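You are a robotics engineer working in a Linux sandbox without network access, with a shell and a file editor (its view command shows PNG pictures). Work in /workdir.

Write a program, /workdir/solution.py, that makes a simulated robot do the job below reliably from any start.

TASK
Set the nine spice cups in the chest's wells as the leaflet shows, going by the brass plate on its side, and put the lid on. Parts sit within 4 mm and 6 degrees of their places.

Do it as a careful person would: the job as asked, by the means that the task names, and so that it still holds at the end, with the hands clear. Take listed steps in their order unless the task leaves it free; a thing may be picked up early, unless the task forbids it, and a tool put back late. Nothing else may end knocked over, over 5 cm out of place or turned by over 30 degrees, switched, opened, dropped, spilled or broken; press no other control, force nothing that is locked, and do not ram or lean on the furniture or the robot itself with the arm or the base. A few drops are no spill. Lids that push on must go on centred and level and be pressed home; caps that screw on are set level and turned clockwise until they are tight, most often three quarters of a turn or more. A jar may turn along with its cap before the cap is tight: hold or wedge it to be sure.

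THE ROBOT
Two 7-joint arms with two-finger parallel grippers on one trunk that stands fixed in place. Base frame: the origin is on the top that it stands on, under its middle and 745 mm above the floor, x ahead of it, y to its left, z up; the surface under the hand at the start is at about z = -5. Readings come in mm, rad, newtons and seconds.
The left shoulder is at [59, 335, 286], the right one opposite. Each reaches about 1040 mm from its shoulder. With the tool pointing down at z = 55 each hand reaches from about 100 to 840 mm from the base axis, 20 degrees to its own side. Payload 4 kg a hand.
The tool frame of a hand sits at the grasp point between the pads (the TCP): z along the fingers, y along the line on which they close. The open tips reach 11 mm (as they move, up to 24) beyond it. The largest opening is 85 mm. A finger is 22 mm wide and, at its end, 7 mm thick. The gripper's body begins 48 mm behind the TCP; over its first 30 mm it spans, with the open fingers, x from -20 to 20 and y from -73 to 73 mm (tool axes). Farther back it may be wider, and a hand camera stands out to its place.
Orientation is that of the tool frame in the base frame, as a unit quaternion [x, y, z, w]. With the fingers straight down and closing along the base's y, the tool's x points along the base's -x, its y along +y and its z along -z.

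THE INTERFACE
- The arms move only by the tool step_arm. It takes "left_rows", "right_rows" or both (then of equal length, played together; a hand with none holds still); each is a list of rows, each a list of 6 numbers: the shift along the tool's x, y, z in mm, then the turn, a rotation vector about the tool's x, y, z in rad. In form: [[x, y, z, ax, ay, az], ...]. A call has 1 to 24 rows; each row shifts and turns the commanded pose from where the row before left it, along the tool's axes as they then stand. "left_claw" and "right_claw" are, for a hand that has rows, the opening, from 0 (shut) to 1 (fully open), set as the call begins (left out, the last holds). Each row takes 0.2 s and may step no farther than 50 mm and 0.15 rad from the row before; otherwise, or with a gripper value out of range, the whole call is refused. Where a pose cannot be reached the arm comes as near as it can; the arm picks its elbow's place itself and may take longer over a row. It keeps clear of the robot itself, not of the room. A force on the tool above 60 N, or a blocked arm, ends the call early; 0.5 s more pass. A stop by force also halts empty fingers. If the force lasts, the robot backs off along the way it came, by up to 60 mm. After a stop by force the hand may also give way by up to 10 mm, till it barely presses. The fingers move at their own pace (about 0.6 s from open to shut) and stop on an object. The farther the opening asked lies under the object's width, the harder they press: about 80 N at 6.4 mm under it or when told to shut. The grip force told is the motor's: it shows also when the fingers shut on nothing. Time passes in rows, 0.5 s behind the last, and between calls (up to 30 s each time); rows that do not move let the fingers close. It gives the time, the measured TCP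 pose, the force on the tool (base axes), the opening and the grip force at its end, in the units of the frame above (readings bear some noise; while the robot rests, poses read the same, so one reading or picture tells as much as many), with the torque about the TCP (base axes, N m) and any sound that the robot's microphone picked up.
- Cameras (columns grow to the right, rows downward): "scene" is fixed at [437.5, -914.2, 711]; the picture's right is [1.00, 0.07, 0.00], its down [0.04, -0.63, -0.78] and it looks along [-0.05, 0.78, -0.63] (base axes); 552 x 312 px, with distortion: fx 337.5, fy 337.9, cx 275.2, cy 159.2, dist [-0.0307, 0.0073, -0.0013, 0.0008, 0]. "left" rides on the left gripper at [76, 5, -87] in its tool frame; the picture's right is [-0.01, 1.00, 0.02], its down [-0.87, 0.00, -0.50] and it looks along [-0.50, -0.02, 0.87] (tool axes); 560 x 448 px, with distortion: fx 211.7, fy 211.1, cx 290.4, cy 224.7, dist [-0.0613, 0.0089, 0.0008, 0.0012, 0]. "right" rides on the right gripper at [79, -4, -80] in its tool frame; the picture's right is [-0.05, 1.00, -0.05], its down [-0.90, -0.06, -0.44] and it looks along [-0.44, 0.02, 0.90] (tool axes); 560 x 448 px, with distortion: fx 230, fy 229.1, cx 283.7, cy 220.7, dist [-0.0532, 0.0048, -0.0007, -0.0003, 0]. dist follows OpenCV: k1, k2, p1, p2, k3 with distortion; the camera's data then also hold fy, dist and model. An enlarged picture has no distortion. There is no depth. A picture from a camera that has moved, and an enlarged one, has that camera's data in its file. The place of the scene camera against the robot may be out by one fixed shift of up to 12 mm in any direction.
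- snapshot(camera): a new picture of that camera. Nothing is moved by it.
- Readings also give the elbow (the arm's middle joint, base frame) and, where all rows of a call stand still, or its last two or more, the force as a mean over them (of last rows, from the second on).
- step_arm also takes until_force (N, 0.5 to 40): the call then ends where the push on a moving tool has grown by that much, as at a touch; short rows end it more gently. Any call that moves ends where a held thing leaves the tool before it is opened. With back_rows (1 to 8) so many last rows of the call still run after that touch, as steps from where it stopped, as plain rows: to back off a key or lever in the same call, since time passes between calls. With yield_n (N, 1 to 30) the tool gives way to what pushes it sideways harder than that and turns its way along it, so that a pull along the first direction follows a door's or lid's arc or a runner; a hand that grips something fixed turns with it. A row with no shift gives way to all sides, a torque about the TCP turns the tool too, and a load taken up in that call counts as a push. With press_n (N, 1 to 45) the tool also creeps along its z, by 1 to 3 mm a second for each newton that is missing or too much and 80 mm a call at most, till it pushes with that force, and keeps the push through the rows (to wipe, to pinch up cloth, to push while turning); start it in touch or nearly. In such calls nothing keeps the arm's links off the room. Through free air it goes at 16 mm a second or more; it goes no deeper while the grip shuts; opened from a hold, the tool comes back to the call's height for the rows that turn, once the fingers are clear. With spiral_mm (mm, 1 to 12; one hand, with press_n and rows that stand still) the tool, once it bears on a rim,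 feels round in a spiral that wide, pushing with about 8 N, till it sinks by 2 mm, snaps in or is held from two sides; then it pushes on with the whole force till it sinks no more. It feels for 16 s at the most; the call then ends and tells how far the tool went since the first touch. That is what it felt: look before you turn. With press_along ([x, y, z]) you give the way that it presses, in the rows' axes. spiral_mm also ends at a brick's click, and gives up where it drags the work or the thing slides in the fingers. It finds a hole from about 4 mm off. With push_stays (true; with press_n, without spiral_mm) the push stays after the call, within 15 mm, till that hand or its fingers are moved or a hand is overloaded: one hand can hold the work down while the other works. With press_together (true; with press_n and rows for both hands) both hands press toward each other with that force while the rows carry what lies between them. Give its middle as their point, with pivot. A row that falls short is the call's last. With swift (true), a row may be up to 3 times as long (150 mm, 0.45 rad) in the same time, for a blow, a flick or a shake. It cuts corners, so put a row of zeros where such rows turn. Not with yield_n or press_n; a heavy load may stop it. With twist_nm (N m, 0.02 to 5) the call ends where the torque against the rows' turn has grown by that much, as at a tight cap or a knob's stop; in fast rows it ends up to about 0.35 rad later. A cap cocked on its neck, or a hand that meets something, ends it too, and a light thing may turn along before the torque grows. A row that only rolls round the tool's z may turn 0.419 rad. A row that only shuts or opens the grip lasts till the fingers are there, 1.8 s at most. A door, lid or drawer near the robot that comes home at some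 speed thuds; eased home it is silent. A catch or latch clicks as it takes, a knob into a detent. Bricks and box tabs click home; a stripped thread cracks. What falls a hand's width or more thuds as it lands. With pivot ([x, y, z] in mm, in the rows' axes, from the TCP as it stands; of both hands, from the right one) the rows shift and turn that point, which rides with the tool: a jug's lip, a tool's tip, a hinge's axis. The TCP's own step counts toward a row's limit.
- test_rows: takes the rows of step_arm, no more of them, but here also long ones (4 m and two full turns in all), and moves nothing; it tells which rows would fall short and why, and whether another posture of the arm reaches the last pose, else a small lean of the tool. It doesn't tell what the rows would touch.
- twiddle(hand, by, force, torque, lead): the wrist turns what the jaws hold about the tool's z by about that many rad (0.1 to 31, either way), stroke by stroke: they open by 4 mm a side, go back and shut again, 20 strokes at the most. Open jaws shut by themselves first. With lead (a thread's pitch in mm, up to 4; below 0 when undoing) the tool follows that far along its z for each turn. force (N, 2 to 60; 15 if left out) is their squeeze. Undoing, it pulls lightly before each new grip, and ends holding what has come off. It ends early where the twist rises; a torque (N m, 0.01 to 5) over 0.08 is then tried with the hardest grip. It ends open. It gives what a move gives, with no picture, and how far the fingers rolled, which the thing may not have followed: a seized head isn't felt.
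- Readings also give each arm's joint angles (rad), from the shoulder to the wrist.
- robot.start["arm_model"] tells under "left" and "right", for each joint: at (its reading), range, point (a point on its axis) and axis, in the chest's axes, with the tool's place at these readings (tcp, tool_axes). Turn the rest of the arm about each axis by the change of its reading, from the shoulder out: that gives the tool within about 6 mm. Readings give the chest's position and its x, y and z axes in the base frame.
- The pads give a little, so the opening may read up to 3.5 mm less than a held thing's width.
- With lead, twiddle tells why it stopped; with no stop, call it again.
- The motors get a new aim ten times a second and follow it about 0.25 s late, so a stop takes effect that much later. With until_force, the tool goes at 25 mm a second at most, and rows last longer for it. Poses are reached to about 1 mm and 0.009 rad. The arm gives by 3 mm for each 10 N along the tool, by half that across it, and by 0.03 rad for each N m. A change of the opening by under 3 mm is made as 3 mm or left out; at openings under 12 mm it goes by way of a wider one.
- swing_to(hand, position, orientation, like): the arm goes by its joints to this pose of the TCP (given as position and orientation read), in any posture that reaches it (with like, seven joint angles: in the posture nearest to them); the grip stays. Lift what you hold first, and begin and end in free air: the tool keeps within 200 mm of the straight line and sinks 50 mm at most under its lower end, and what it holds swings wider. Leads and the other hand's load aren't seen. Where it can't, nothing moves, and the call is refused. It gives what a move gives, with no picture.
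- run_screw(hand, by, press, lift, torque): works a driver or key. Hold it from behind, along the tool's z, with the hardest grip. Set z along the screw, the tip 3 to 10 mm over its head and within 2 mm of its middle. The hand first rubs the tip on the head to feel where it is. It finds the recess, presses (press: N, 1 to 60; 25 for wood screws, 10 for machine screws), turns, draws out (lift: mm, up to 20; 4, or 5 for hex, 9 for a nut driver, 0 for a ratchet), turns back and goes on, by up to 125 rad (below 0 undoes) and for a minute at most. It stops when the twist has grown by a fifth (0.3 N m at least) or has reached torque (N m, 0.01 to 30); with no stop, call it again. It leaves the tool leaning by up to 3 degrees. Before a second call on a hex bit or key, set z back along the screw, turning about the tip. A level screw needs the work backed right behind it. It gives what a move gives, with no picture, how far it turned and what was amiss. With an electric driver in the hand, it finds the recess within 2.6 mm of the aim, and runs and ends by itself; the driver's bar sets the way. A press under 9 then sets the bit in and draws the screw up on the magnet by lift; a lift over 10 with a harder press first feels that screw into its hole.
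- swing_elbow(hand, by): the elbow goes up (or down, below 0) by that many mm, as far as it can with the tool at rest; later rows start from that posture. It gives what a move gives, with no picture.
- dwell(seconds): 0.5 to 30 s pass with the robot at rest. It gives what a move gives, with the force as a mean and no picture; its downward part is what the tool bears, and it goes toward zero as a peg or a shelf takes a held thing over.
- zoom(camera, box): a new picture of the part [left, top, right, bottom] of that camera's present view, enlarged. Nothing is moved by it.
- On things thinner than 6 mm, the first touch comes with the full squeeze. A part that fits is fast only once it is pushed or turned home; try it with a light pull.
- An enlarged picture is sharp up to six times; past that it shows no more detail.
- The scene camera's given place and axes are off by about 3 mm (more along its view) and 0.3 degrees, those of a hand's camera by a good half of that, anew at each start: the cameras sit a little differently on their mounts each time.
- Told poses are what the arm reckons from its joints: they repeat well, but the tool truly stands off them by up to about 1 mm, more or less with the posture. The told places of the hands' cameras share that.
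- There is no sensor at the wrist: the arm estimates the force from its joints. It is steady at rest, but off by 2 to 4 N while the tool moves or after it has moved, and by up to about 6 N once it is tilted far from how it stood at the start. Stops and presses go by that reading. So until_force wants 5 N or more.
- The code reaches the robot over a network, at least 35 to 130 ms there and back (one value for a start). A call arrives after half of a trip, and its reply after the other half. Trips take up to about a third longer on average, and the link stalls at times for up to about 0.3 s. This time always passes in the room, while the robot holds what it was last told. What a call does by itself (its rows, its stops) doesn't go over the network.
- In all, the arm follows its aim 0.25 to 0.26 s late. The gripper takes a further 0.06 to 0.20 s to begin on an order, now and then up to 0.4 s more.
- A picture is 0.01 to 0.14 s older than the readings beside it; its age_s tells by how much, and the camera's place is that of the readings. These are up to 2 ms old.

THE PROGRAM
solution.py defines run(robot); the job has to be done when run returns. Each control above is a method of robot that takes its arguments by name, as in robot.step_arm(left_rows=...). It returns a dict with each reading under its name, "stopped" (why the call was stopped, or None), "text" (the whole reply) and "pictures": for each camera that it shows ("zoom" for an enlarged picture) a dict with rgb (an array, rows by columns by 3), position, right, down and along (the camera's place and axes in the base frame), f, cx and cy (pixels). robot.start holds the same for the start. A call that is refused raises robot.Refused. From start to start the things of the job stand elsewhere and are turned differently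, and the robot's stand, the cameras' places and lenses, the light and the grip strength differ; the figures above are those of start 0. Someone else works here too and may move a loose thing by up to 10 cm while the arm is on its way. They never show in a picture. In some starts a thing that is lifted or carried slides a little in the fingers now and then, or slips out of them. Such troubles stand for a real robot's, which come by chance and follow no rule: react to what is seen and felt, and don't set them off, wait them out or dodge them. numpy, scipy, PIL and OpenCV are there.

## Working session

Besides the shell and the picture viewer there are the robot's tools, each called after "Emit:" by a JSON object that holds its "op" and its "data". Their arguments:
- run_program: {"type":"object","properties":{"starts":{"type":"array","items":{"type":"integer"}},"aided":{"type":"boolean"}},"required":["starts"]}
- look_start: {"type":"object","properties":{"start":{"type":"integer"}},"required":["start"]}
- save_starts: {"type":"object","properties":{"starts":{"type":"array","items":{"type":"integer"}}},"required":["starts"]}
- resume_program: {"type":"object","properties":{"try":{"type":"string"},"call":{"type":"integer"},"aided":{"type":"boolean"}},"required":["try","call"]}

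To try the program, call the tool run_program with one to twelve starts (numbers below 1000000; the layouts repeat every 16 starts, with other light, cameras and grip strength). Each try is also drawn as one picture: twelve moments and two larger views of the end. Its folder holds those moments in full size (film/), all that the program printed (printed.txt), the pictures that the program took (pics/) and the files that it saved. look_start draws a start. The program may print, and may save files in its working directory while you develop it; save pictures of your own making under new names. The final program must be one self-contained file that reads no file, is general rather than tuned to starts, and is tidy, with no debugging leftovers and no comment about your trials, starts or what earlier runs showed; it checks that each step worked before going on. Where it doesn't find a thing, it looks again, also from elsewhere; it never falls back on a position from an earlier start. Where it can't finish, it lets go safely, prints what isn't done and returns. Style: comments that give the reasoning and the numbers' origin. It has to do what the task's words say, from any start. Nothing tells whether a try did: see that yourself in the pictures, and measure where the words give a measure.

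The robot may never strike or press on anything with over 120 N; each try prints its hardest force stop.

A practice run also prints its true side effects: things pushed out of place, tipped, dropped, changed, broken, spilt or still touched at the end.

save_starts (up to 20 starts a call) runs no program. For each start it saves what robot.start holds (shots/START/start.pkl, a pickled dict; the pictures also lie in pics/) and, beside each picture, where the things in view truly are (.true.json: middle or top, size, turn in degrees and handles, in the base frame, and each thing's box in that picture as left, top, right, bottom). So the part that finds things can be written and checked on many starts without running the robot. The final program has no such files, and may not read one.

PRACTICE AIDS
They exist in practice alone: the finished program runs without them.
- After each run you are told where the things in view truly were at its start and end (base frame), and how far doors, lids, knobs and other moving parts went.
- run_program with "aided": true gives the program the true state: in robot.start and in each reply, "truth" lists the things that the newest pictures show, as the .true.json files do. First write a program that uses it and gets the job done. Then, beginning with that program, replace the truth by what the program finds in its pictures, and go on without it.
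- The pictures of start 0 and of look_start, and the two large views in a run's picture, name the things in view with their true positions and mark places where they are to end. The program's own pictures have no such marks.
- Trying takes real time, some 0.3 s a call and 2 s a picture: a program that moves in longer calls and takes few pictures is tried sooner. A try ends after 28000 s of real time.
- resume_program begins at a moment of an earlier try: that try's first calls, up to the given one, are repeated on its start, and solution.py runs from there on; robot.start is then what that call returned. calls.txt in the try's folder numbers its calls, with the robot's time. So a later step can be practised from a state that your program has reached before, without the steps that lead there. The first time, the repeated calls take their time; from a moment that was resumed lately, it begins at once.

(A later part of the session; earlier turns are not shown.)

```bash
cd /workdir && ls && wc -l src/*.py && cat build.sh final.py && cat src/a_head.py src/b_const.py src/c_view.py
```

```text
__pycache__
build.sh
dev.py
ed.py
errs.py
ev.sh
events.py
ff_.py
final.py
geo.py
lg.sh
mont.py
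pics
runs
shots
solution.py
src
src_bak1
src_bak2
start0
tmp
    22 src/a_head.py
   129 src/aided0.py
    54 src/b_const.py
   347 src/c_view.py
   229 src/d_find.py
   182 src/e_arm.py
   209 src/f_bench.py
   230 src/g_survey.py
   245 src/h_job.py
    20 src/inject.py
    64 src/logger.py
    83 src/motion0.py
    25 src/run_drops.py
     5 src/run_survey.py
    90 src/stick.py
  1934 total
#!/bin/bash
cd /workdir && cat src/[a-z]_*.py $@ src/logger.py > solution.py && python3 -m py_compile solution.py && wc -l solution.py
import glob,re,py_compile
s=''.join(open(f).read() for f in sorted(glob.glob('/workdir/src/[a-z]_*.py')))
out=[]
for l in s.split('\n'):
    t=l.strip()
    if t.startswith(('note(','check(','self.plan = plan',"globals()[",'seek_fallen.scores')) or t.endswith('#dev'): continue
    out.append(l)
s='\n'.join(out)
assert not re.search(r'\b(note|check|compare)\(',s)
open('/workdir/solution.py','w').write(s); py_compile.compile('/workdir/solution.py',doraise=True); print(len(out),'lines')
"""Sets nine spice cups into the wells of a chest as its leaflet shows, and puts the lid on.

The hand cameras find the chest, the lid, the leaflet and the cups, and read the leaflet's plan.
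A cup has under 1 mm of play in its well, less than the cameras' mounts are out. So the cameras
are first calibrated on the chest, and each part is measured against its seat in one and the same
picture just before it goes in.

Units are mm, rad and N, in the base frame unless said otherwise. A "pose" of a hand is
[x, y, z, yaw, tilt]: the TCP, a turn about the vertical, and a lean about the jaws' closing line.
"""
import contextlib
import copy
import functools
import itertools

import cv2
import numpy as np
from scipy.ndimage import gaussian_filter1d, maximum_filter
from scipy.optimize import least_squares, linear_sum_assignment, minimize
from scipy.spatial import ConvexHull
from scipy.spatial.transform import Rotation

HANDS = ("left", "right")
UP = np.array([0.0, 0.0, 1.0])
MAX_GAP = 85.0
REACH = np.array([[-60.0, -860.0], [860.0, 860.0]])    # corners of the area that the hands can get to

# The set's proportions as enlarged pictures show them, given for wells 64 mm apart. Its real size
# differs by some percent, so one common scale is measured on the chest.
PITCH = 64.0
HALF_SIDE = 108.0       # of chest and lid alike
CHEST_TOP = 27.3
LEDGE = 22.0            # the step round the chest on which the lid rests
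WELL_RADIUS = 25.95
WELL_FLOOR = 6.0
CUP_RADIUS = 25.0
CUP_HEIGHT = 42.0
CUP_MOUTH = 24.3        # radius of the rim, which is rolled inward
CUP_HEEL = 2.6          # height of the bevel round its foot
CUP_FILL = 26.4         # where the spice meets the wall
LID_INSIDE = 94.3       # half the width of its window
LID_TOP = 36.3
KNOB_RADIUS = 13.0
KNOB_TOP = 59.0
# The wells in the leaflet's reading order, which is also the order of its steps. The leaflet draws
# the chest with the brass plate toward the reader; that side is -y here.
WELLS = np.array([[column, -row, 0] for row in (-1, 0, 1) for column in (-1, 0, 1)]) * PITCH

# The leaflet stands leaning back. Places on it are in sheet widths, from the middle of its lower edge.
SHEET_SLOPE = np.radians(60)
SHEET_HEIGHT = 0.72
PLAN = (0.304, 0.148, 0.124, 0.124, 0.5)    # the view from above: middle, half sizes, darkness
PRINT = (PLAN, (0.284, 0.306, 0.155, 0.018, 0.3), (-0.26, 0.683, 0.21, 0.022, 0.35),    # plan and headings
         (0.085, 0.62, 0.385, 0.02, 0.25), (-0.06, 0.163, 0.135, 0.118, 0.55),          # parts lists, result
         (-0.36, 0.455, 0.092, 0.074, 0.65), (-0.12, 0.448, 0.092, 0.078, 0.3),         # the five steps
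         (0.12, 0.448, 0.092, 0.078, 0.33), (0.36, 0.448, 0.092, 0.078, 0.35), (-0.36, 0.131, 0.095, 0.09, 0.28))

WHITE = 200.0           # pictures are scaled so that the table has this grey
EDGE_FLOOR = 3.0        # an edge counts from this many times the grain
ANY, WOOD, HOLE = range(3)    # kinds of edge: any, where the wood ends, from dark to light

# The hand as balls (middle in the tool's axes, radius): fingers and what they hold, then body, camera and wrist.
FINGERS = np.array([[0, 42, -10, 16], [0, -42, -10, 16], [0, 0, 20, 27]], float)
WRIST = np.array([[0, 50, -62, 23], [0, -50, -62, 23], [0, 0, -100, 42], [85, 0, -98, 32], [50, 30, -160, 32],
                  [50, -30, -160, 32], [0, 0, -170, 50], [0, 0, -240, 52], [0, 0, -310, 60]], float)
PAD_CORNER = (9.0, 42.6, 10.3)    # the near inner corner of an open pad, as a well-placed camera sees it
MAST = ((0, 0, 55, 150), (-30, 0, 25, 900))    # the robot's middle column and its pole: x, y, radius, height
YAWS = np.radians(np.arange(0, 360, 7.5))
# A lean lets the hand reach nearer and farther. It is limited by the camera on one side, the pads on the other.
TILTS = np.radians([0, -10, 10, -20, 20, -28, -36])
# Places to look round from (bearing and distance from the shoulder, roll, tilt), well above the 290 mm of the leaflet.
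LOOKOUT_HEIGHT = 430.0
LOOKOUTS = ((-0.17, 325, 2.2, 0), (-0.17, 325, 0, -0.3), (-0.17, 325, -2.2, 0), (0.35, 290, -1.3, -0.3),
            (0.35, 290, 1.3, -0.3), (-0.35, 370, 1.0, -0.4))
HEADROOM = 18.0         # between a carried part and the cups under it
TOUCH = 7.0             # a push that is surely more than the 4 N by which the force reading wanders


class Setback(Exception):
    """A step did not work out; the caller looks again and tries anew."""


# ---------------------------------------------------------------------------------- geometry

def wrap(angle, period=2 * np.pi):
    return (angle + period / 2) % period - period / 2


def norm(v):
    return np.linalg.norm(v, axis=-1)


def unit(v):
    return v / np.maximum(norm(v), 1e-9)[..., None]


def stack(*columns):
    """Broadcasts its arguments and joins them along a new last axis."""
    return np.stack(np.broadcast_arrays(*columns), -1).astype(float)


def grid(*axes):
    """All combinations of the given values, one to a row."""
    return stack(*np.meshgrid(*axes, indexing="ij")).reshape(-1, len(axes))


def heading(angle):
    return stack(np.cos(angle), np.sin(angle), 0)


def bearing(v):
    return np.arctan2(v[..., 1], v[..., 0])


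def turn(vector):
    return cv2.Rodrigues(np.array(vector, float))[0]


def circle(count):
    return heading(np.arange(count) * 2 * np.pi / count)


def leans(most, step):
    """Turns that lean a thing every way, about `step` degrees apart."""
    return [turn(lean * way) for lean in np.radians(np.arange(0, most + 1, step))
            for way in circle(int(359 * np.sin(lean) / step) + 1)]


def square(half, z, count, span=0.9):
    """Points on the four sides of a level square, and the outward direction at each."""
    out = np.repeat(circle(4), count, 0)
    along = np.tile(np.linspace(-span, span, count), 4)[:, None]
    return half * (out + along * np.cross(UP, out)) + z * UP, out


def block(low, high):
    return grid(*np.linspace(low, high, 5).T)


def drum(radius, low, high):
    return np.concatenate([radius * circle(24) + z * UP for z in (low, high)])


class Frame:
    """Where a thing is: its origin, its axes (as columns) and its scale."""

    def __init__(self, origin, axes, scale=1.0):
        self.origin, self.axes, self.scale = np.array(origin, float), axes, scale
        self.yaw = bearing(axes[:, 1]) - np.pi / 2
        self.lean = np.arccos(np.clip(axes[2, 2], -1, 1))

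    @staticmethod
    def upright(place, z, yaw, scale):
        return Frame([*place[:2], z], turn(yaw * UP), scale)

    def base(self, local):
        return self.origin + self.scale * np.asarray(local) @ self.axes.T

    def local(self, points):
        return (points - self.origin) @ self.axes / self.scale

    def stepped(self, step):
        """After a shift, a turn (both in its own axes) and perhaps a growth."""
        return Frame(self.origin + self.axes @ step[:3], self.axes @ turn(step[3:6]), self.scale * (1 + sum(step[6:])))

    def rocked(self, pivot, vector):
        """After a turn in its own axes about one of its own points."""
        axes = self.axes @ turn(vector)
        return Frame(self.base(pivot) - self.scale * axes @ pivot, axes, self.scale)

    def lifted(self, by):
        return Frame(self.origin + by * UP, self.axes, self.scale)

    def carried(self, before, after):
        """After a ride with a frame that goes from `before` to `after`."""
        return Frame(after.base(before.local(self.origin)), after.axes @ before.axes.T @ self.axes, self.scale)


def tool_axes(pose):
    """The tool's x, y and z as columns. With yaw and tilt 0 they are -x, +y and -z of the base."""
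    ahead, tilt = heading(pose[..., 3]), pose[..., 4, None]
    return np.stack([-ahead * np.cos(tilt) - UP * np.sin(tilt), np.cross(UP, ahead),
                     ahead * np.sin(tilt) - UP * np.cos(tilt)], -1)


def tool_frame(pose):
    return Frame(pose[:3], tool_axes(pose))


def on_tool(pose, points):
    """Where points that are given in the tool's axes come to be at each pose."""
    return pose[..., None, :3] + points @ np.swapaxes(tool_axes(pose), -1, -2)


def raised(pose, by):
    return pose + stack(0, 0, by, 0, 0)


def tip_reach(gap):
    """How far the fingertips reach beyond the TCP: they swing on an arc from 11 mm (open) to 24 mm (shut)."""
    return 24 - 13 * (gap / MAX_GAP) ** 2


# ---------------------------------------------------------------------------------- pictures

class View:
    """A picture from a hand's camera, with a mask for what the hand itself covers."""

    def __init__(self, picture, hand, tool, gap, mount):
        self.hand, self.tool = hand, tool
        self.rgb = np.array(picture["rgb"], np.float32)
        self.size = np.array(self.rgb.shape[1::-1])
        self.focal = np.array([picture["f"], picture.get("fy", picture["f"])])
        self.centre = np.array([picture["cx"], picture["cy"]])
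        self.dist = picture.get("dist", np.zeros(5))
        axes = np.column_stack([picture[key] for key in ("right", "down", "along")])
        self.told = Frame(picture["position"], Rotation.from_matrix(axes).as_matrix())
        self.remount(mount)
        self.mask = np.pad(np.ones(self.size[::-1] - 8, np.float32), 4)
        tip = tip_reach(gap)
        pad = block((-12.5, gap / 2 - 0.5, -60), (11, gap / 2 + 11, tip + 2))
        links = np.r_[block((-21, gap / 2, tip - 45), (21, gap / 2 + 28, tip - 36)), block((-21, 11, -90), (21, 78, -62))]
        palm = block((-22, 0, -90), (22, 40, -52))
        self.cover([tool.base(half * [1, side, 1]) for half in (pad, links, palm) for side in (1, -1)])

    def grain(self):
        """The strength of the edges that noise makes; most of a picture is plain."""
        return np.median(norm(gaussian_filter1d(cv2.blur(self.rgb, (5, 1)), 0.8, axis=0, order=1)))

    def remount(self, mount):
        """Corrects the told camera by a shift and a turn about the TCP, both in the tool's axes."""
        self.mount, self.camera = mount, self.told.carried(self.tool, self.tool.stepped(mount))

    def cover(self, bodies):
        """Masks what lies behind these convex bodies, each given by points on it."""
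        self.mask = self.mask.copy()
        for body in bodies:
            cv2.fillConvexPoly(self.mask, cv2.convexHull(np.rint(self.project(body)).astype(np.int32)), 0)
        return self

    def without(self, bodies):
        return copy.copy(self).cover(bodies)

    def unmasked(self):
        view = copy.copy(self)
        view.mask = np.ones_like(self.mask)
        return view

    def project(self, points):
        seen = self.camera.local(points)
        # Beyond 68 degrees off the axis (slope 2.5) all is out of the picture and the lens model void.
        depth = np.maximum(seen[..., 2], np.hypot(seen[..., 0], seen[..., 1]) / 2.5 + 1e-6)
        x, y = seen[..., 0] / depth, seen[..., 1] / depth
        k1, k2, p1, p2, k3 = self.dist
        r2 = x * x + y * y
        gain = 1 + r2 * (k1 + r2 * (k2 + r2 * k3))
        return self.centre + self.focal * stack(x * gain + 2 * p1 * x * y + p2 * (r2 + 2 * x * x),
                                                y * gain + 2 * p2 * x * y + p1 * (r2 + 2 * y * y))

    def colour(self, points):
        return sample(self.rgb, self.project(points))

    def shows(self, points):
        return sample(self.mask, self.project(points)) > 0.99

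    def brightest(self, points):
        """The typical colour of the brighter half of the points: that of table or paper, if they show."""
        shown = self.shows(points)
        colours = self.colour(points[shown] if shown.any() else points)
        return np.median(colours[colours.sum(1) >= np.median(colours.sum(1))], 0) + 1

    def box(self, points):
        """The part of the picture that holds the points, as the zoom wants it."""
        at = self.project(points).reshape(-1, 2)
        half = np.clip((np.ptp(at, axis=0) / self.size).max(), 1 / 6, 0.98) * self.size / 2
        middle = np.clip((at.min(0) + at.max(0)) / 2, half, self.size - half - 1)
        return [int(v) for v in (*(middle - half), *(middle + half))]


def sample(image, at):
    """The image, interpolated at these pixel places."""
    flat = np.asarray(at, np.float32).reshape(-1, 2)
    sheet = np.resize(flat, (len(flat) // 512 + 1, 512, 2))    # cv2.remap takes under 32768 columns and rows
    values = cv2.remap(image, sheet, None, cv2.INTER_LINEAR, borderMode=cv2.BORDER_REPLICATE)
    return values.reshape(-1, *image.shape[2:])[:len(flat)].reshape(at.shape[:-1] + image.shape[2:])


def redness(rgb):
    """About 0.27 on the wood and 0 on the grey table, in light or shadow alike."""
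    return (rgb[..., 0] - rgb[..., 1]) / (rgb[..., 0] + rgb[..., 1] + 10)


# ---------------------------------------------------------------------------------- measuring by outlines

def edges(points, outward, kind, tangents=None):
    """A piece of outline, a row for each point: place, tangent (level unless given), outward direction, kind."""
    tangents = np.cross(UP, outward) if tangents is None else tangents
    return np.column_stack([*np.broadcast_arrays(points, tangents, outward), np.broadcast_to(kind, len(points))])


def wood_outline(eye, top):
    """Chest or lid against the table: the lower edge of the sides that face the eye, the upper edge of the others."""
    points, out = square(HALF_SIDE, top, 24)
    points[out @ eye > HALF_SIDE, 2] = 0
    return edges(points, out, WOOD)


def chest_outline(eye, filled=()):
    """The chest's outline and its wells. Of the `filled` wells the cups' rims show instead, and hide what is behind."""
    ring, top = circle(28), WELL_FLOOR + CUP_HEIGHT
    wells = [edges(well + CHEST_TOP * UP + WELL_RADIUS * ring, ring, HOLE) for well in WELLS]
    outline = np.concatenate([wood_outline(eye, LEDGE), *wells])
    points = outline[:, :3]
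    sight = np.linspace(points, points + (eye - points) * (top - points[:, 2:]) / (eye[2] - points[:, 2:]), 16)
    hidden = (norm((sight[:, :, None] - WELLS[list(filled)])[..., :2]) < CUP_RADIUS + 2).any((0, 2))
    return np.concatenate([outline[~hidden], *(edges(WELLS[k] + top * UP + CUP_MOUTH * ring, ring, ANY) for k in filled)])


def lid_outline(eye):
    window, out = square(LID_INSIDE, LID_TOP, 24)
    return np.concatenate([wood_outline(eye, LID_TOP), edges(window, -out, ANY)])


def cup_outline(eye, bare=False):
    """Rim, heel and sides; unless `bare`, also the edge of the base or of the spice, whichever shows."""
    ring = circle(40)
    near = ring @ eye > CUP_RADIUS
    pieces = [edges(CUP_MOUTH * ring + CUP_HEIGHT * UP, ring, ANY)[near | (eye[2] > CUP_HEIGHT)],
              edges(CUP_RADIUS * ring + CUP_HEEL * UP, ring, ANY)[near | (eye[2] < 0)]]
    if eye[2] < 0 and not bare:
        pieces.append(edges((CUP_RADIUS - CUP_HEEL) * ring, ring, ANY))
    if eye[2] > CUP_HEIGHT and not bare:
        spice = (CUP_RADIUS - 1) * ring + CUP_FILL * UP
        at_mouth = spice + (eye - spice) * (CUP_HEIGHT - CUP_FILL) / (eye[2] - CUP_FILL)
        pieces.append(edges(spice, ring, HOLE)[norm(at_mouth[:, :2]) < CUP_MOUTH - 1.5])
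    for side in (1, -1) if near.any() else ():
        out = heading(bearing(eye) + side * np.arccos(CUP_RADIUS / norm(eye[:2])))
        pieces.append(edges(CUP_RADIUS * out + np.linspace(0.15, 0.85, 8)[:, None] * CUP_HEIGHT * UP, out, ANY, UP))
    return np.concatenate(pieces)


def pad_outline(eye):
    """The dark pads of the open hand in the tool's frame: their ends, and their lower edges, which toe in by 3 degrees."""
    share, (x, y, z) = np.linspace(0.2, 0.8, 8), np.eye(3)
    top, half_gap, end = PAD_CORNER
    return np.concatenate([piece for side in (1, -1) for piece in (
        edges(stack(top, side * (half_gap + 7 * share), end), z, ANY, y),
        edges(stack(top - 22 * share, side * half_gap, end), -side * y, HOLE, x),
        edges(stack(top - 22, side * (half_gap + 1.8 * share), end - 36 * share), -side * y, HOLE, z))])


def find_edges(view, frame, outline, reach):
    """Seeks the picture's edge within `reach` mm across each point of an outline.

    Gives the edges' pixel places, the normals there, and which of the points have a clear edge.
    """
    points, kinds = frame.base(outline[:, :3]), outline[:, 9]
    at = view.project(points)
    along = unit(view.project(frame.base(outline[:, :3] + outline[:, 3:6] / 2)) - at)
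    normals = along[:, ::-1] * [1, -1]
    normals[((view.project(frame.base(outline[:, :3] + outline[:, 6:9])) - at) * normals).sum(1) < 0] *= -1
    span = np.clip(reach * view.focal[0] / view.camera.local(points)[:, 2], 1.5, 80)
    steps = np.arange(-np.ceil(span.max()) - 3, np.ceil(span.max()) + 3.1, 0.5)
    lines = at[:, None] + steps[:, None] * normals[:, None]
    # Five parallel lines are averaged against the grain.
    profile = np.mean([sample(view.rgb, lines + k * along[:, None]) for k in range(-2, 3)], 0)
    slope = 2 * gaussian_filter1d(profile, 1.4, axis=1, order=1)
    strength = norm(slope)
    strength[kinds == HOLE] = slope[kinds == HOLE].sum(-1) / np.sqrt(3)
    # The wood ends where its redness falls off; this tells its outline from that of its shadow.
    fall = -2 * gaussian_filter1d(redness(profile), 2.0, axis=1, order=1)
    strength[kinds == WOOD] *= np.clip(fall[kinds == WOOD] / 0.02 - 0.3, 0, 1)
    peak = (strength[:, 1:-1] >= strength[:, :-2]) & (strength[:, 1:-1] > strength[:, 2:])
    off = steps[1:-1] / span[:, None]
    worth = np.where(peak & (abs(off) <= 1), strength[:, 1:-1] * (1 - 0.6 * off ** 2), 0)
    best, rows = worth.argmax(1) + 1, np.arange(len(at))
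    before, top, after = (strength[rows, best + k] for k in (-1, 0, 1))
    between = np.clip(0.5 * (after - before) / np.maximum(2 * top - before - after, 1e-6), -1, 1)
    return at + (steps[best] + 0.5 * between)[:, None] * normals, normals, worth.max(1) > EDGE_FLOOR * view.grain


def fit(views, shape, guess, spread, reaches, calibrate=False):
    """Fits a thing's outline to the edges in the views, and with `calibrate` their camera's turn as well.

    shape(eye) gives the outline in the thing's own frame. `spread` says how far it is expected from
    `guess` (shift, turn, growth), and `reaches` are the shrinking search widths. Gives its frame and
    the share of its visible outline that has an edge where it should.
    """
    spread = np.r_[spread, [np.radians(0.2) * calibrate] * 3]    # the task's figure for a hand camera's axes
    freedom = np.diag(spread)[spread > 0]

    def settle(step):
        change = step @ freedom
        for view in views if calibrate else ():
            view.remount(np.r_[view.mount[:3], change[7:]])
        return guess.stepped(change[:7])

    def misses(step):
        frame = settle(step)
        return np.concatenate([((view.project(frame.base(points)) - found) * gauge).sum(1)
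                               for view, points, found, gauge in matches])

    def costs(step):
        miss, soft = misses(step), max(0.6, reach / 4)    # wrong edges miss by more than `soft` and count little
        return np.r_[np.sign(miss) * soft * np.sqrt(np.log1p((miss / soft) ** 2)), step]

    step = np.zeros(len(freedom))
    for reach in reaches:
        frame, matches, sought = settle(step), [], 0
        for view in views:
            outline = shape(frame.local(view.camera.origin))
            outline = outline[view.shows(frame.base(outline[:, :3]))]
            if len(outline):
                found, normals, clear = find_edges(view, frame, outline, reach)
                # Misses count in pixels, but the models themselves are only good to about 0.4 mm.
                pixels = np.maximum(0.4 * view.focal[0] / view.camera.local(frame.base(outline[:, :3]))[:, 2:], 1)
                matches.append((view, outline[clear, :3], found[clear], (normals / pixels)[clear]))
                sought += len(outline)
        if sum(len(match[1]) for match in matches) < 12:
            return guess, 0.0
        step = least_squares(costs, step, method="lm", xtol=1e-4, ftol=1e-5).x
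    return settle(step), np.clip(1.5 - abs(misses(step)) / 2, 0, 1).sum() / sought    # in full up to 1 pixel off, not from 3 on
```

```bash
cd /workdir && cat src/d_find.py
```

```text
# ---------------------------------------------------------------------------------- coarse searches

def level_map(area, z, cell):
    """A level raster of points between the area's two corners; x runs down the rows."""
    return stack(np.arange(*area[:, 0], cell)[:, None], np.arange(*area[:, 1], cell), z)


def around(place, half):
    return place[:2] + np.array([[-half], [half]])


def fuse(views, points, feature, unseen):
    """The mean of a feature over the views that show each point."""
    total, count = 1e-3 * unseen, 1e-3
    for view in views:
        at = view.project(points)
        shown = sample(view.mask, at)
        total, count = total + shown * feature(sample(view.rgb, at)), count + shown
    return (total / count).astype(np.float32)


def best_of(found):
    return max(found, key=lambda entry: entry[1])


def woodiness(rgb):
    return np.clip(redness(rgb) / 0.1 - 0.7, 0, 1)


def seek_square(views, area, table, scales, hollow):
    """The best wooden square (chest) or hollow square (lid) with bare table round it, and its score (up to 1)."""
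    cell = 4.0
    points = level_map(area, table + LID_TOP / 2, cell)
    wood = fuse(views, points, woodiness, 0.35)
    offsets = level_map(around(np.zeros(2), 58 * cell) + [[0], [1]], 0, cell)
    found = []
    for yaw, scale in itertools.product(np.radians(np.arange(0, 90, 3)), scales):
        out = abs(offsets @ turn(yaw * UP)).max(-1) / scale
        # The sides of these things smear their outline in a slanting view, hence the gaps between the zones.
        if hollow:
            zones = (abs(out - 101) < 10, 1), (abs(out - 50) < 28, -1), (abs(out - 133) < 9, -1)
        else:
            zones = (out < HALF_SIDE, 1), (abs(out - 122) < 11, -1)
        kernel = sum(sign * zone / zone.sum() for zone, sign in zones)
        score = cv2.filter2D(wood, -1, kernel, borderType=cv2.BORDER_REPLICATE)
        found.append((Frame.upright(points.reshape(-1, 3)[score.argmax()], table, yaw, scale), score.max()))
    return best_of(found)


def edge_angles(rgb):
    """The direction across the edge at each cell, as a complex number of doubled angle: either side may be the brighter."""
    along_x, along_y = np.gradient(cv2.GaussianBlur(np.log(rgb + 25), (0, 0), 0.7), axis=(0, 1))
    doubled = (along_x + 1j * along_y) ** 2
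    return doubled.sum(-1) / (abs(doubled).sum(-1) + 0.04 ** 2)    # steps of under 4 % count little


def peaks(score, width):
    """The indices of the peaks that top a window this many cells wide, the highest first."""
    found = np.argwhere((score == maximum_filter(score, int(width))) & (score > 0.2))
    return tuple(found[np.argsort(-score[tuple(found.T)])].T)


def seek_rings(views, area, z, radius):
    """The middles of level rings at this height, the clearest first."""
    cell = 2.0
    points = level_map(area, z, cell)
    offsets = level_map(around(np.zeros(2), 18 * cell) + [[0], [1]], 0, cell)
    ring = np.exp(-0.5 * ((norm(offsets) - radius) / 1.3) ** 2)
    kernel = ring / ring.sum() * np.exp(2j * bearing(offsets))

    def roundness(rgb):
        angles = edge_angles(rgb)
        return cv2.filter2D(angles.real, -1, kernel.real) + cv2.filter2D(angles.imag, -1, kernel.imag)

    return points[peaks(fuse(views, points, roundness, 0), 2.2 * radius / cell)]


def seek_fallen(views, part, place, half):
    """Likely frames of a part in any of its attitudes round a place, from the table up to the top of the cups."""
    upright, cell = Frame(-part.frame.scale * part.middle, np.eye(3), part.frame.scale), part.cell
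    rim = int(part.extent / cell) + 1
    space = np.stack([level_map(around(place, half + rim * cell), place[2] + z, cell)
                      for z in np.arange(19 - rim * cell, 77 + rim * cell, cell)])
    middles = space[rim:-rim, rim:-rim, rim:-rim]
    best, attitude = np.zeros(middles.shape[:3]), np.zeros(middles.shape[:3], int)
    angles = [np.array([edge_angles(view.colour(level)) * view.shows(level) for level in space], np.complex64) for view in views]
    frames = [Frame(axes @ upright.origin, axes, upright.scale) for axes in part.attitudes]
    for index, frame in enumerate(frames):
        score = 0
        for view, seen in zip(views, angles):
            eye = view.camera.origin - place
            outline = part.silhouette(frame.local(eye))
            outline = outline[::len(outline) // 45 + 1]
            tangents = outline[:, 3:6] @ frame.axes.T
            weights = norm(np.cross(tangents, unit(eye))) ** 4    # an edge along the line of sight shows little
            wanted = -np.exp(-2j * bearing(tangents - eye * tangents[:, 2:] / eye[2])) * weights / weights.sum() / len(views)
            shifted = np.lib.stride_tricks.sliding_window_view(seen, best.shape)
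            for (x, y, z), angle in zip(np.rint(frame.base(outline[:, :3]) / cell).astype(int) + rim, wanted.tolist()):
                score += (shifted[z, x, y] * angle).real
        attitude[score > best] = index
        best = np.maximum(best, score)
    found = peaks(best, 5)
    return [Frame(middle + frames[k].origin, frames[k].axes, upright.scale) for middle, k in zip(middles[found], attitude[found])]


def fit_fallen(views, part, guesses, possible):
    """The best possible fit from the guesses. The best few are rocked and fitted anew, as a fit may stop at a wrong lean."""
    done, fresh = [(part.frame, 0)], []
    for _ in range(3):
        fits = [fit(views, part.silhouette, guess, part.spread(4, 0.2), (2 * part.cell, 3, 1.5)) for guess in guesses]
        fresh = sorted(fresh + [entry for entry in fits if possible(entry[0])], key=lambda entry: -entry[1])
        guesses = [frame.rocked(part.middle, rock) for frame, _ in fresh[:4] for rock in part.rocks]
        done, fresh = done + fresh[:4], fresh[4:]
    return best_of(done)


def sheet_frame(foot, yaw, width):
    """A leaflet whose reader faces `yaw`: x to its right, y up its face, z out of it."""
    right, rise = np.cross(heading(yaw), UP), heading(yaw) * np.cos(SHEET_SLOPE) + UP * np.sin(SHEET_SLOPE)
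    return Frame(foot, np.column_stack([right, rise, np.cross(right, rise)]), width)


def print_pattern(columns):
    """A raster of places on the leaflet, and how dark its print is there."""
    step = 1 / columns
    places = level_map(np.array([[-0.5 + step / 2, step / 2], [0.5, SHEET_HEIGHT - step / 2]]), 0, step)
    ink = sum(dark * np.clip(([wide, high] - abs(places[..., :2] - [u, v])) / 0.03 + 0.5, 0, 1).prod(-1)
              for u, v, wide, high, dark in PRINT)
    return places, ink.astype(np.float32)


def inkiness(rgb):
    """Dark or coloured, as print is and as paper is not, even in shadow."""
    channels = np.moveaxis(rgb, -1, 0).copy()
    low, high = channels.min(0), channels.max(0)
    return np.clip(1 - low / WHITE, 0, 1) + (high - low) / (high + 20)


def seek_leaflet(views, table):
    """Tries leaning planes that face the robot for the leaflet's print; gives its frame and the correlation."""
    cell, found = 10.0, []
    strip = level_map(np.array([[-800, 0], [800, 350]]) + cell / 2, 0, cell)
    patterns = {width: print_pattern(round(width / cell))[1] for width in (380, 420, 460)}    # about A3
    for yaw, distance in itertools.product(np.radians(np.arange(-48, 49, 8)), np.arange(280, 800, 20)):
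        plane = sheet_frame(distance * heading(yaw) + table * UP, yaw, 1)
        ink = fuse(views, plane.base(strip), inkiness, 0.5)
        for width, pattern in patterns.items():
            score = cv2.matchTemplate(ink[:, :pattern.shape[1]], pattern, cv2.TM_CCOEFF_NORMED)
            foot = plane.base([-800 + cell * score.argmax() + width / 2, 0, 0])
            found.append((sheet_frame(foot, yaw, width), score.max()))
    return fit_leaflet(views, best_of(found)[0], table)


def fit_leaflet(views, guess, table):
    places, pattern = print_pattern(60)

    def sheet(step):
        foot = [*guess.origin[:2] + 10 * step[:2], table]
        return sheet_frame(foot, bearing(guess.axes[:, 1]) + 0.05 * step[2], guess.scale + 15 * step[3])

    def mismatch(step):
        ink = fuse(views, sheet(step).base(places), inkiness, 0.5)
        return -cv2.matchTemplate(ink, pattern, cv2.TM_CCOEFF_NORMED).item()

    best = minimize(mismatch, np.zeros(4), method="Nelder-Mead",
                    options={"initial_simplex": np.eye(5, 4, -1), "xatol": 0.05, "fatol": 1e-3})
    return sheet(best.x), -best.fun


# ---------------------------------------------------------------------------------- colours

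def brassiness(views, chest):
    """For each quarter turn of the chest, how much yellower the middle of its -y side is than the rest of that side."""
    def yellow(rgb):
        return np.log(rgb + 8) @ [-1, 2, -1]

    scores = np.zeros((4, len(views)))
    for quarter, (column, view) in itertools.product(range(4), enumerate(views)):
        side = chest.stepped([0, 0, 0, 0, 0, quarter * np.pi / 2])
        # The plate is some 40 mm long. Its upper edge shows from above, its face only from outside.
        facing = side.local(view.camera.origin)[1] < -HALF_SIDE - 40
        for y, z in [(1 - HALF_SIDE, LEDGE)] + [(-HALF_SIDE, LEDGE * 0.7)] * int(facing):
            strips = [side.base(stack(x, y, z)) for x in (np.arange(-16, 17), np.r_[-60:-28, 28:60])]
            if all(view.shows(strip).all() for strip in strips):
                plate, wood = (yellow(view.colour(strip).mean(0)) for strip in strips)
                scores[quarter, column] = max(scores[quarter, column], plate - wood)
    return np.sort(scores)[:, -2:].mean(1)


def spice_colour(view, cup):
    """The colour of what shows through the middle of a cup's mouth, against the table round it."""
    spice = view.brightest(cup.base(np.concatenate([r * circle(20) for r in (4, 8, 12)]) + (CUP_FILL + 7) * UP))
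    table = view.brightest(cup.base(np.concatenate([r * circle(40) for r in (42, 50)])))
    return spice / table


def mouth_up(view, cup):
    """Whether the mouth is at the upper end of the frame. Of the end that shows, a base shades evenly and a mouth doesn't."""
    upper = cup.local(view.camera.origin)[2] > CUP_HEIGHT / 2
    disc = np.concatenate([r * circle(24) for r in range(3, 19, 3)])
    light = np.log(view.colour(cup.base(disc + upper * CUP_HEIGHT * UP)).mean(1) / WHITE + 0.02)
    plane = disc + UP
    rough = np.percentile(abs(light - plane @ np.linalg.lstsq(plane, light, rcond=None)[0]), 75)
    note('mouth', unit(cup.local(view.camera.origin) - upper * CUP_HEIGHT * UP)[2], 10 * rough, light.mean())
    return (rough > 0.04 or light.mean() < -1.2) == upper


def plan_colours(view, sheet):
    """The nine colours in the leaflet's view from above, against the paper, and how well that drawing was found."""
    u, v, half = PLAN[:3]
    guess = Frame(sheet.base([u, v, 0]), sheet.axes, sheet.scale * half / HALF_SIDE)
    plan, share = fit([view], lambda eye: wood_outline(eye, 0), guess, [8, 8, 0, 0.02, 0.02, 0.04, 0.05], (10, 4, 2))
    paper = view.brightest(plan.base(square(HALF_SIDE + 12, 0, 10)[0]))
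    # The lid's knob is drawn over the middle cup, so the colours are taken from a ring outside it.
    spots = view.colour(plan.base(WELLS[:, None] + (KNOB_RADIUS + CUP_RADIUS) / 2 * circle(24)))
    return np.median(spots, 1) / paper, share


def shades(colours):
    """Colours as lightness, red against green and yellow against blue; lightness counts less, for the shadows."""
    return np.log(np.add(colours, 0.08)) @ np.array([[0.2, 0.2, 0.2], [1, -1, 0], [0.4, 0.4, -0.8]]).T


def pair_colours(drawn, real):
    """For each drawn colour the index of the real one. Print is paler, so each set is taken against its own spread."""
    drawn, real = ((each - each.mean(0)) / each.std(0) for each in (shades(drawn), shades(real)))
    return linear_sum_assignment(norm(drawn[:, None] - real) ** 2)[1]
```

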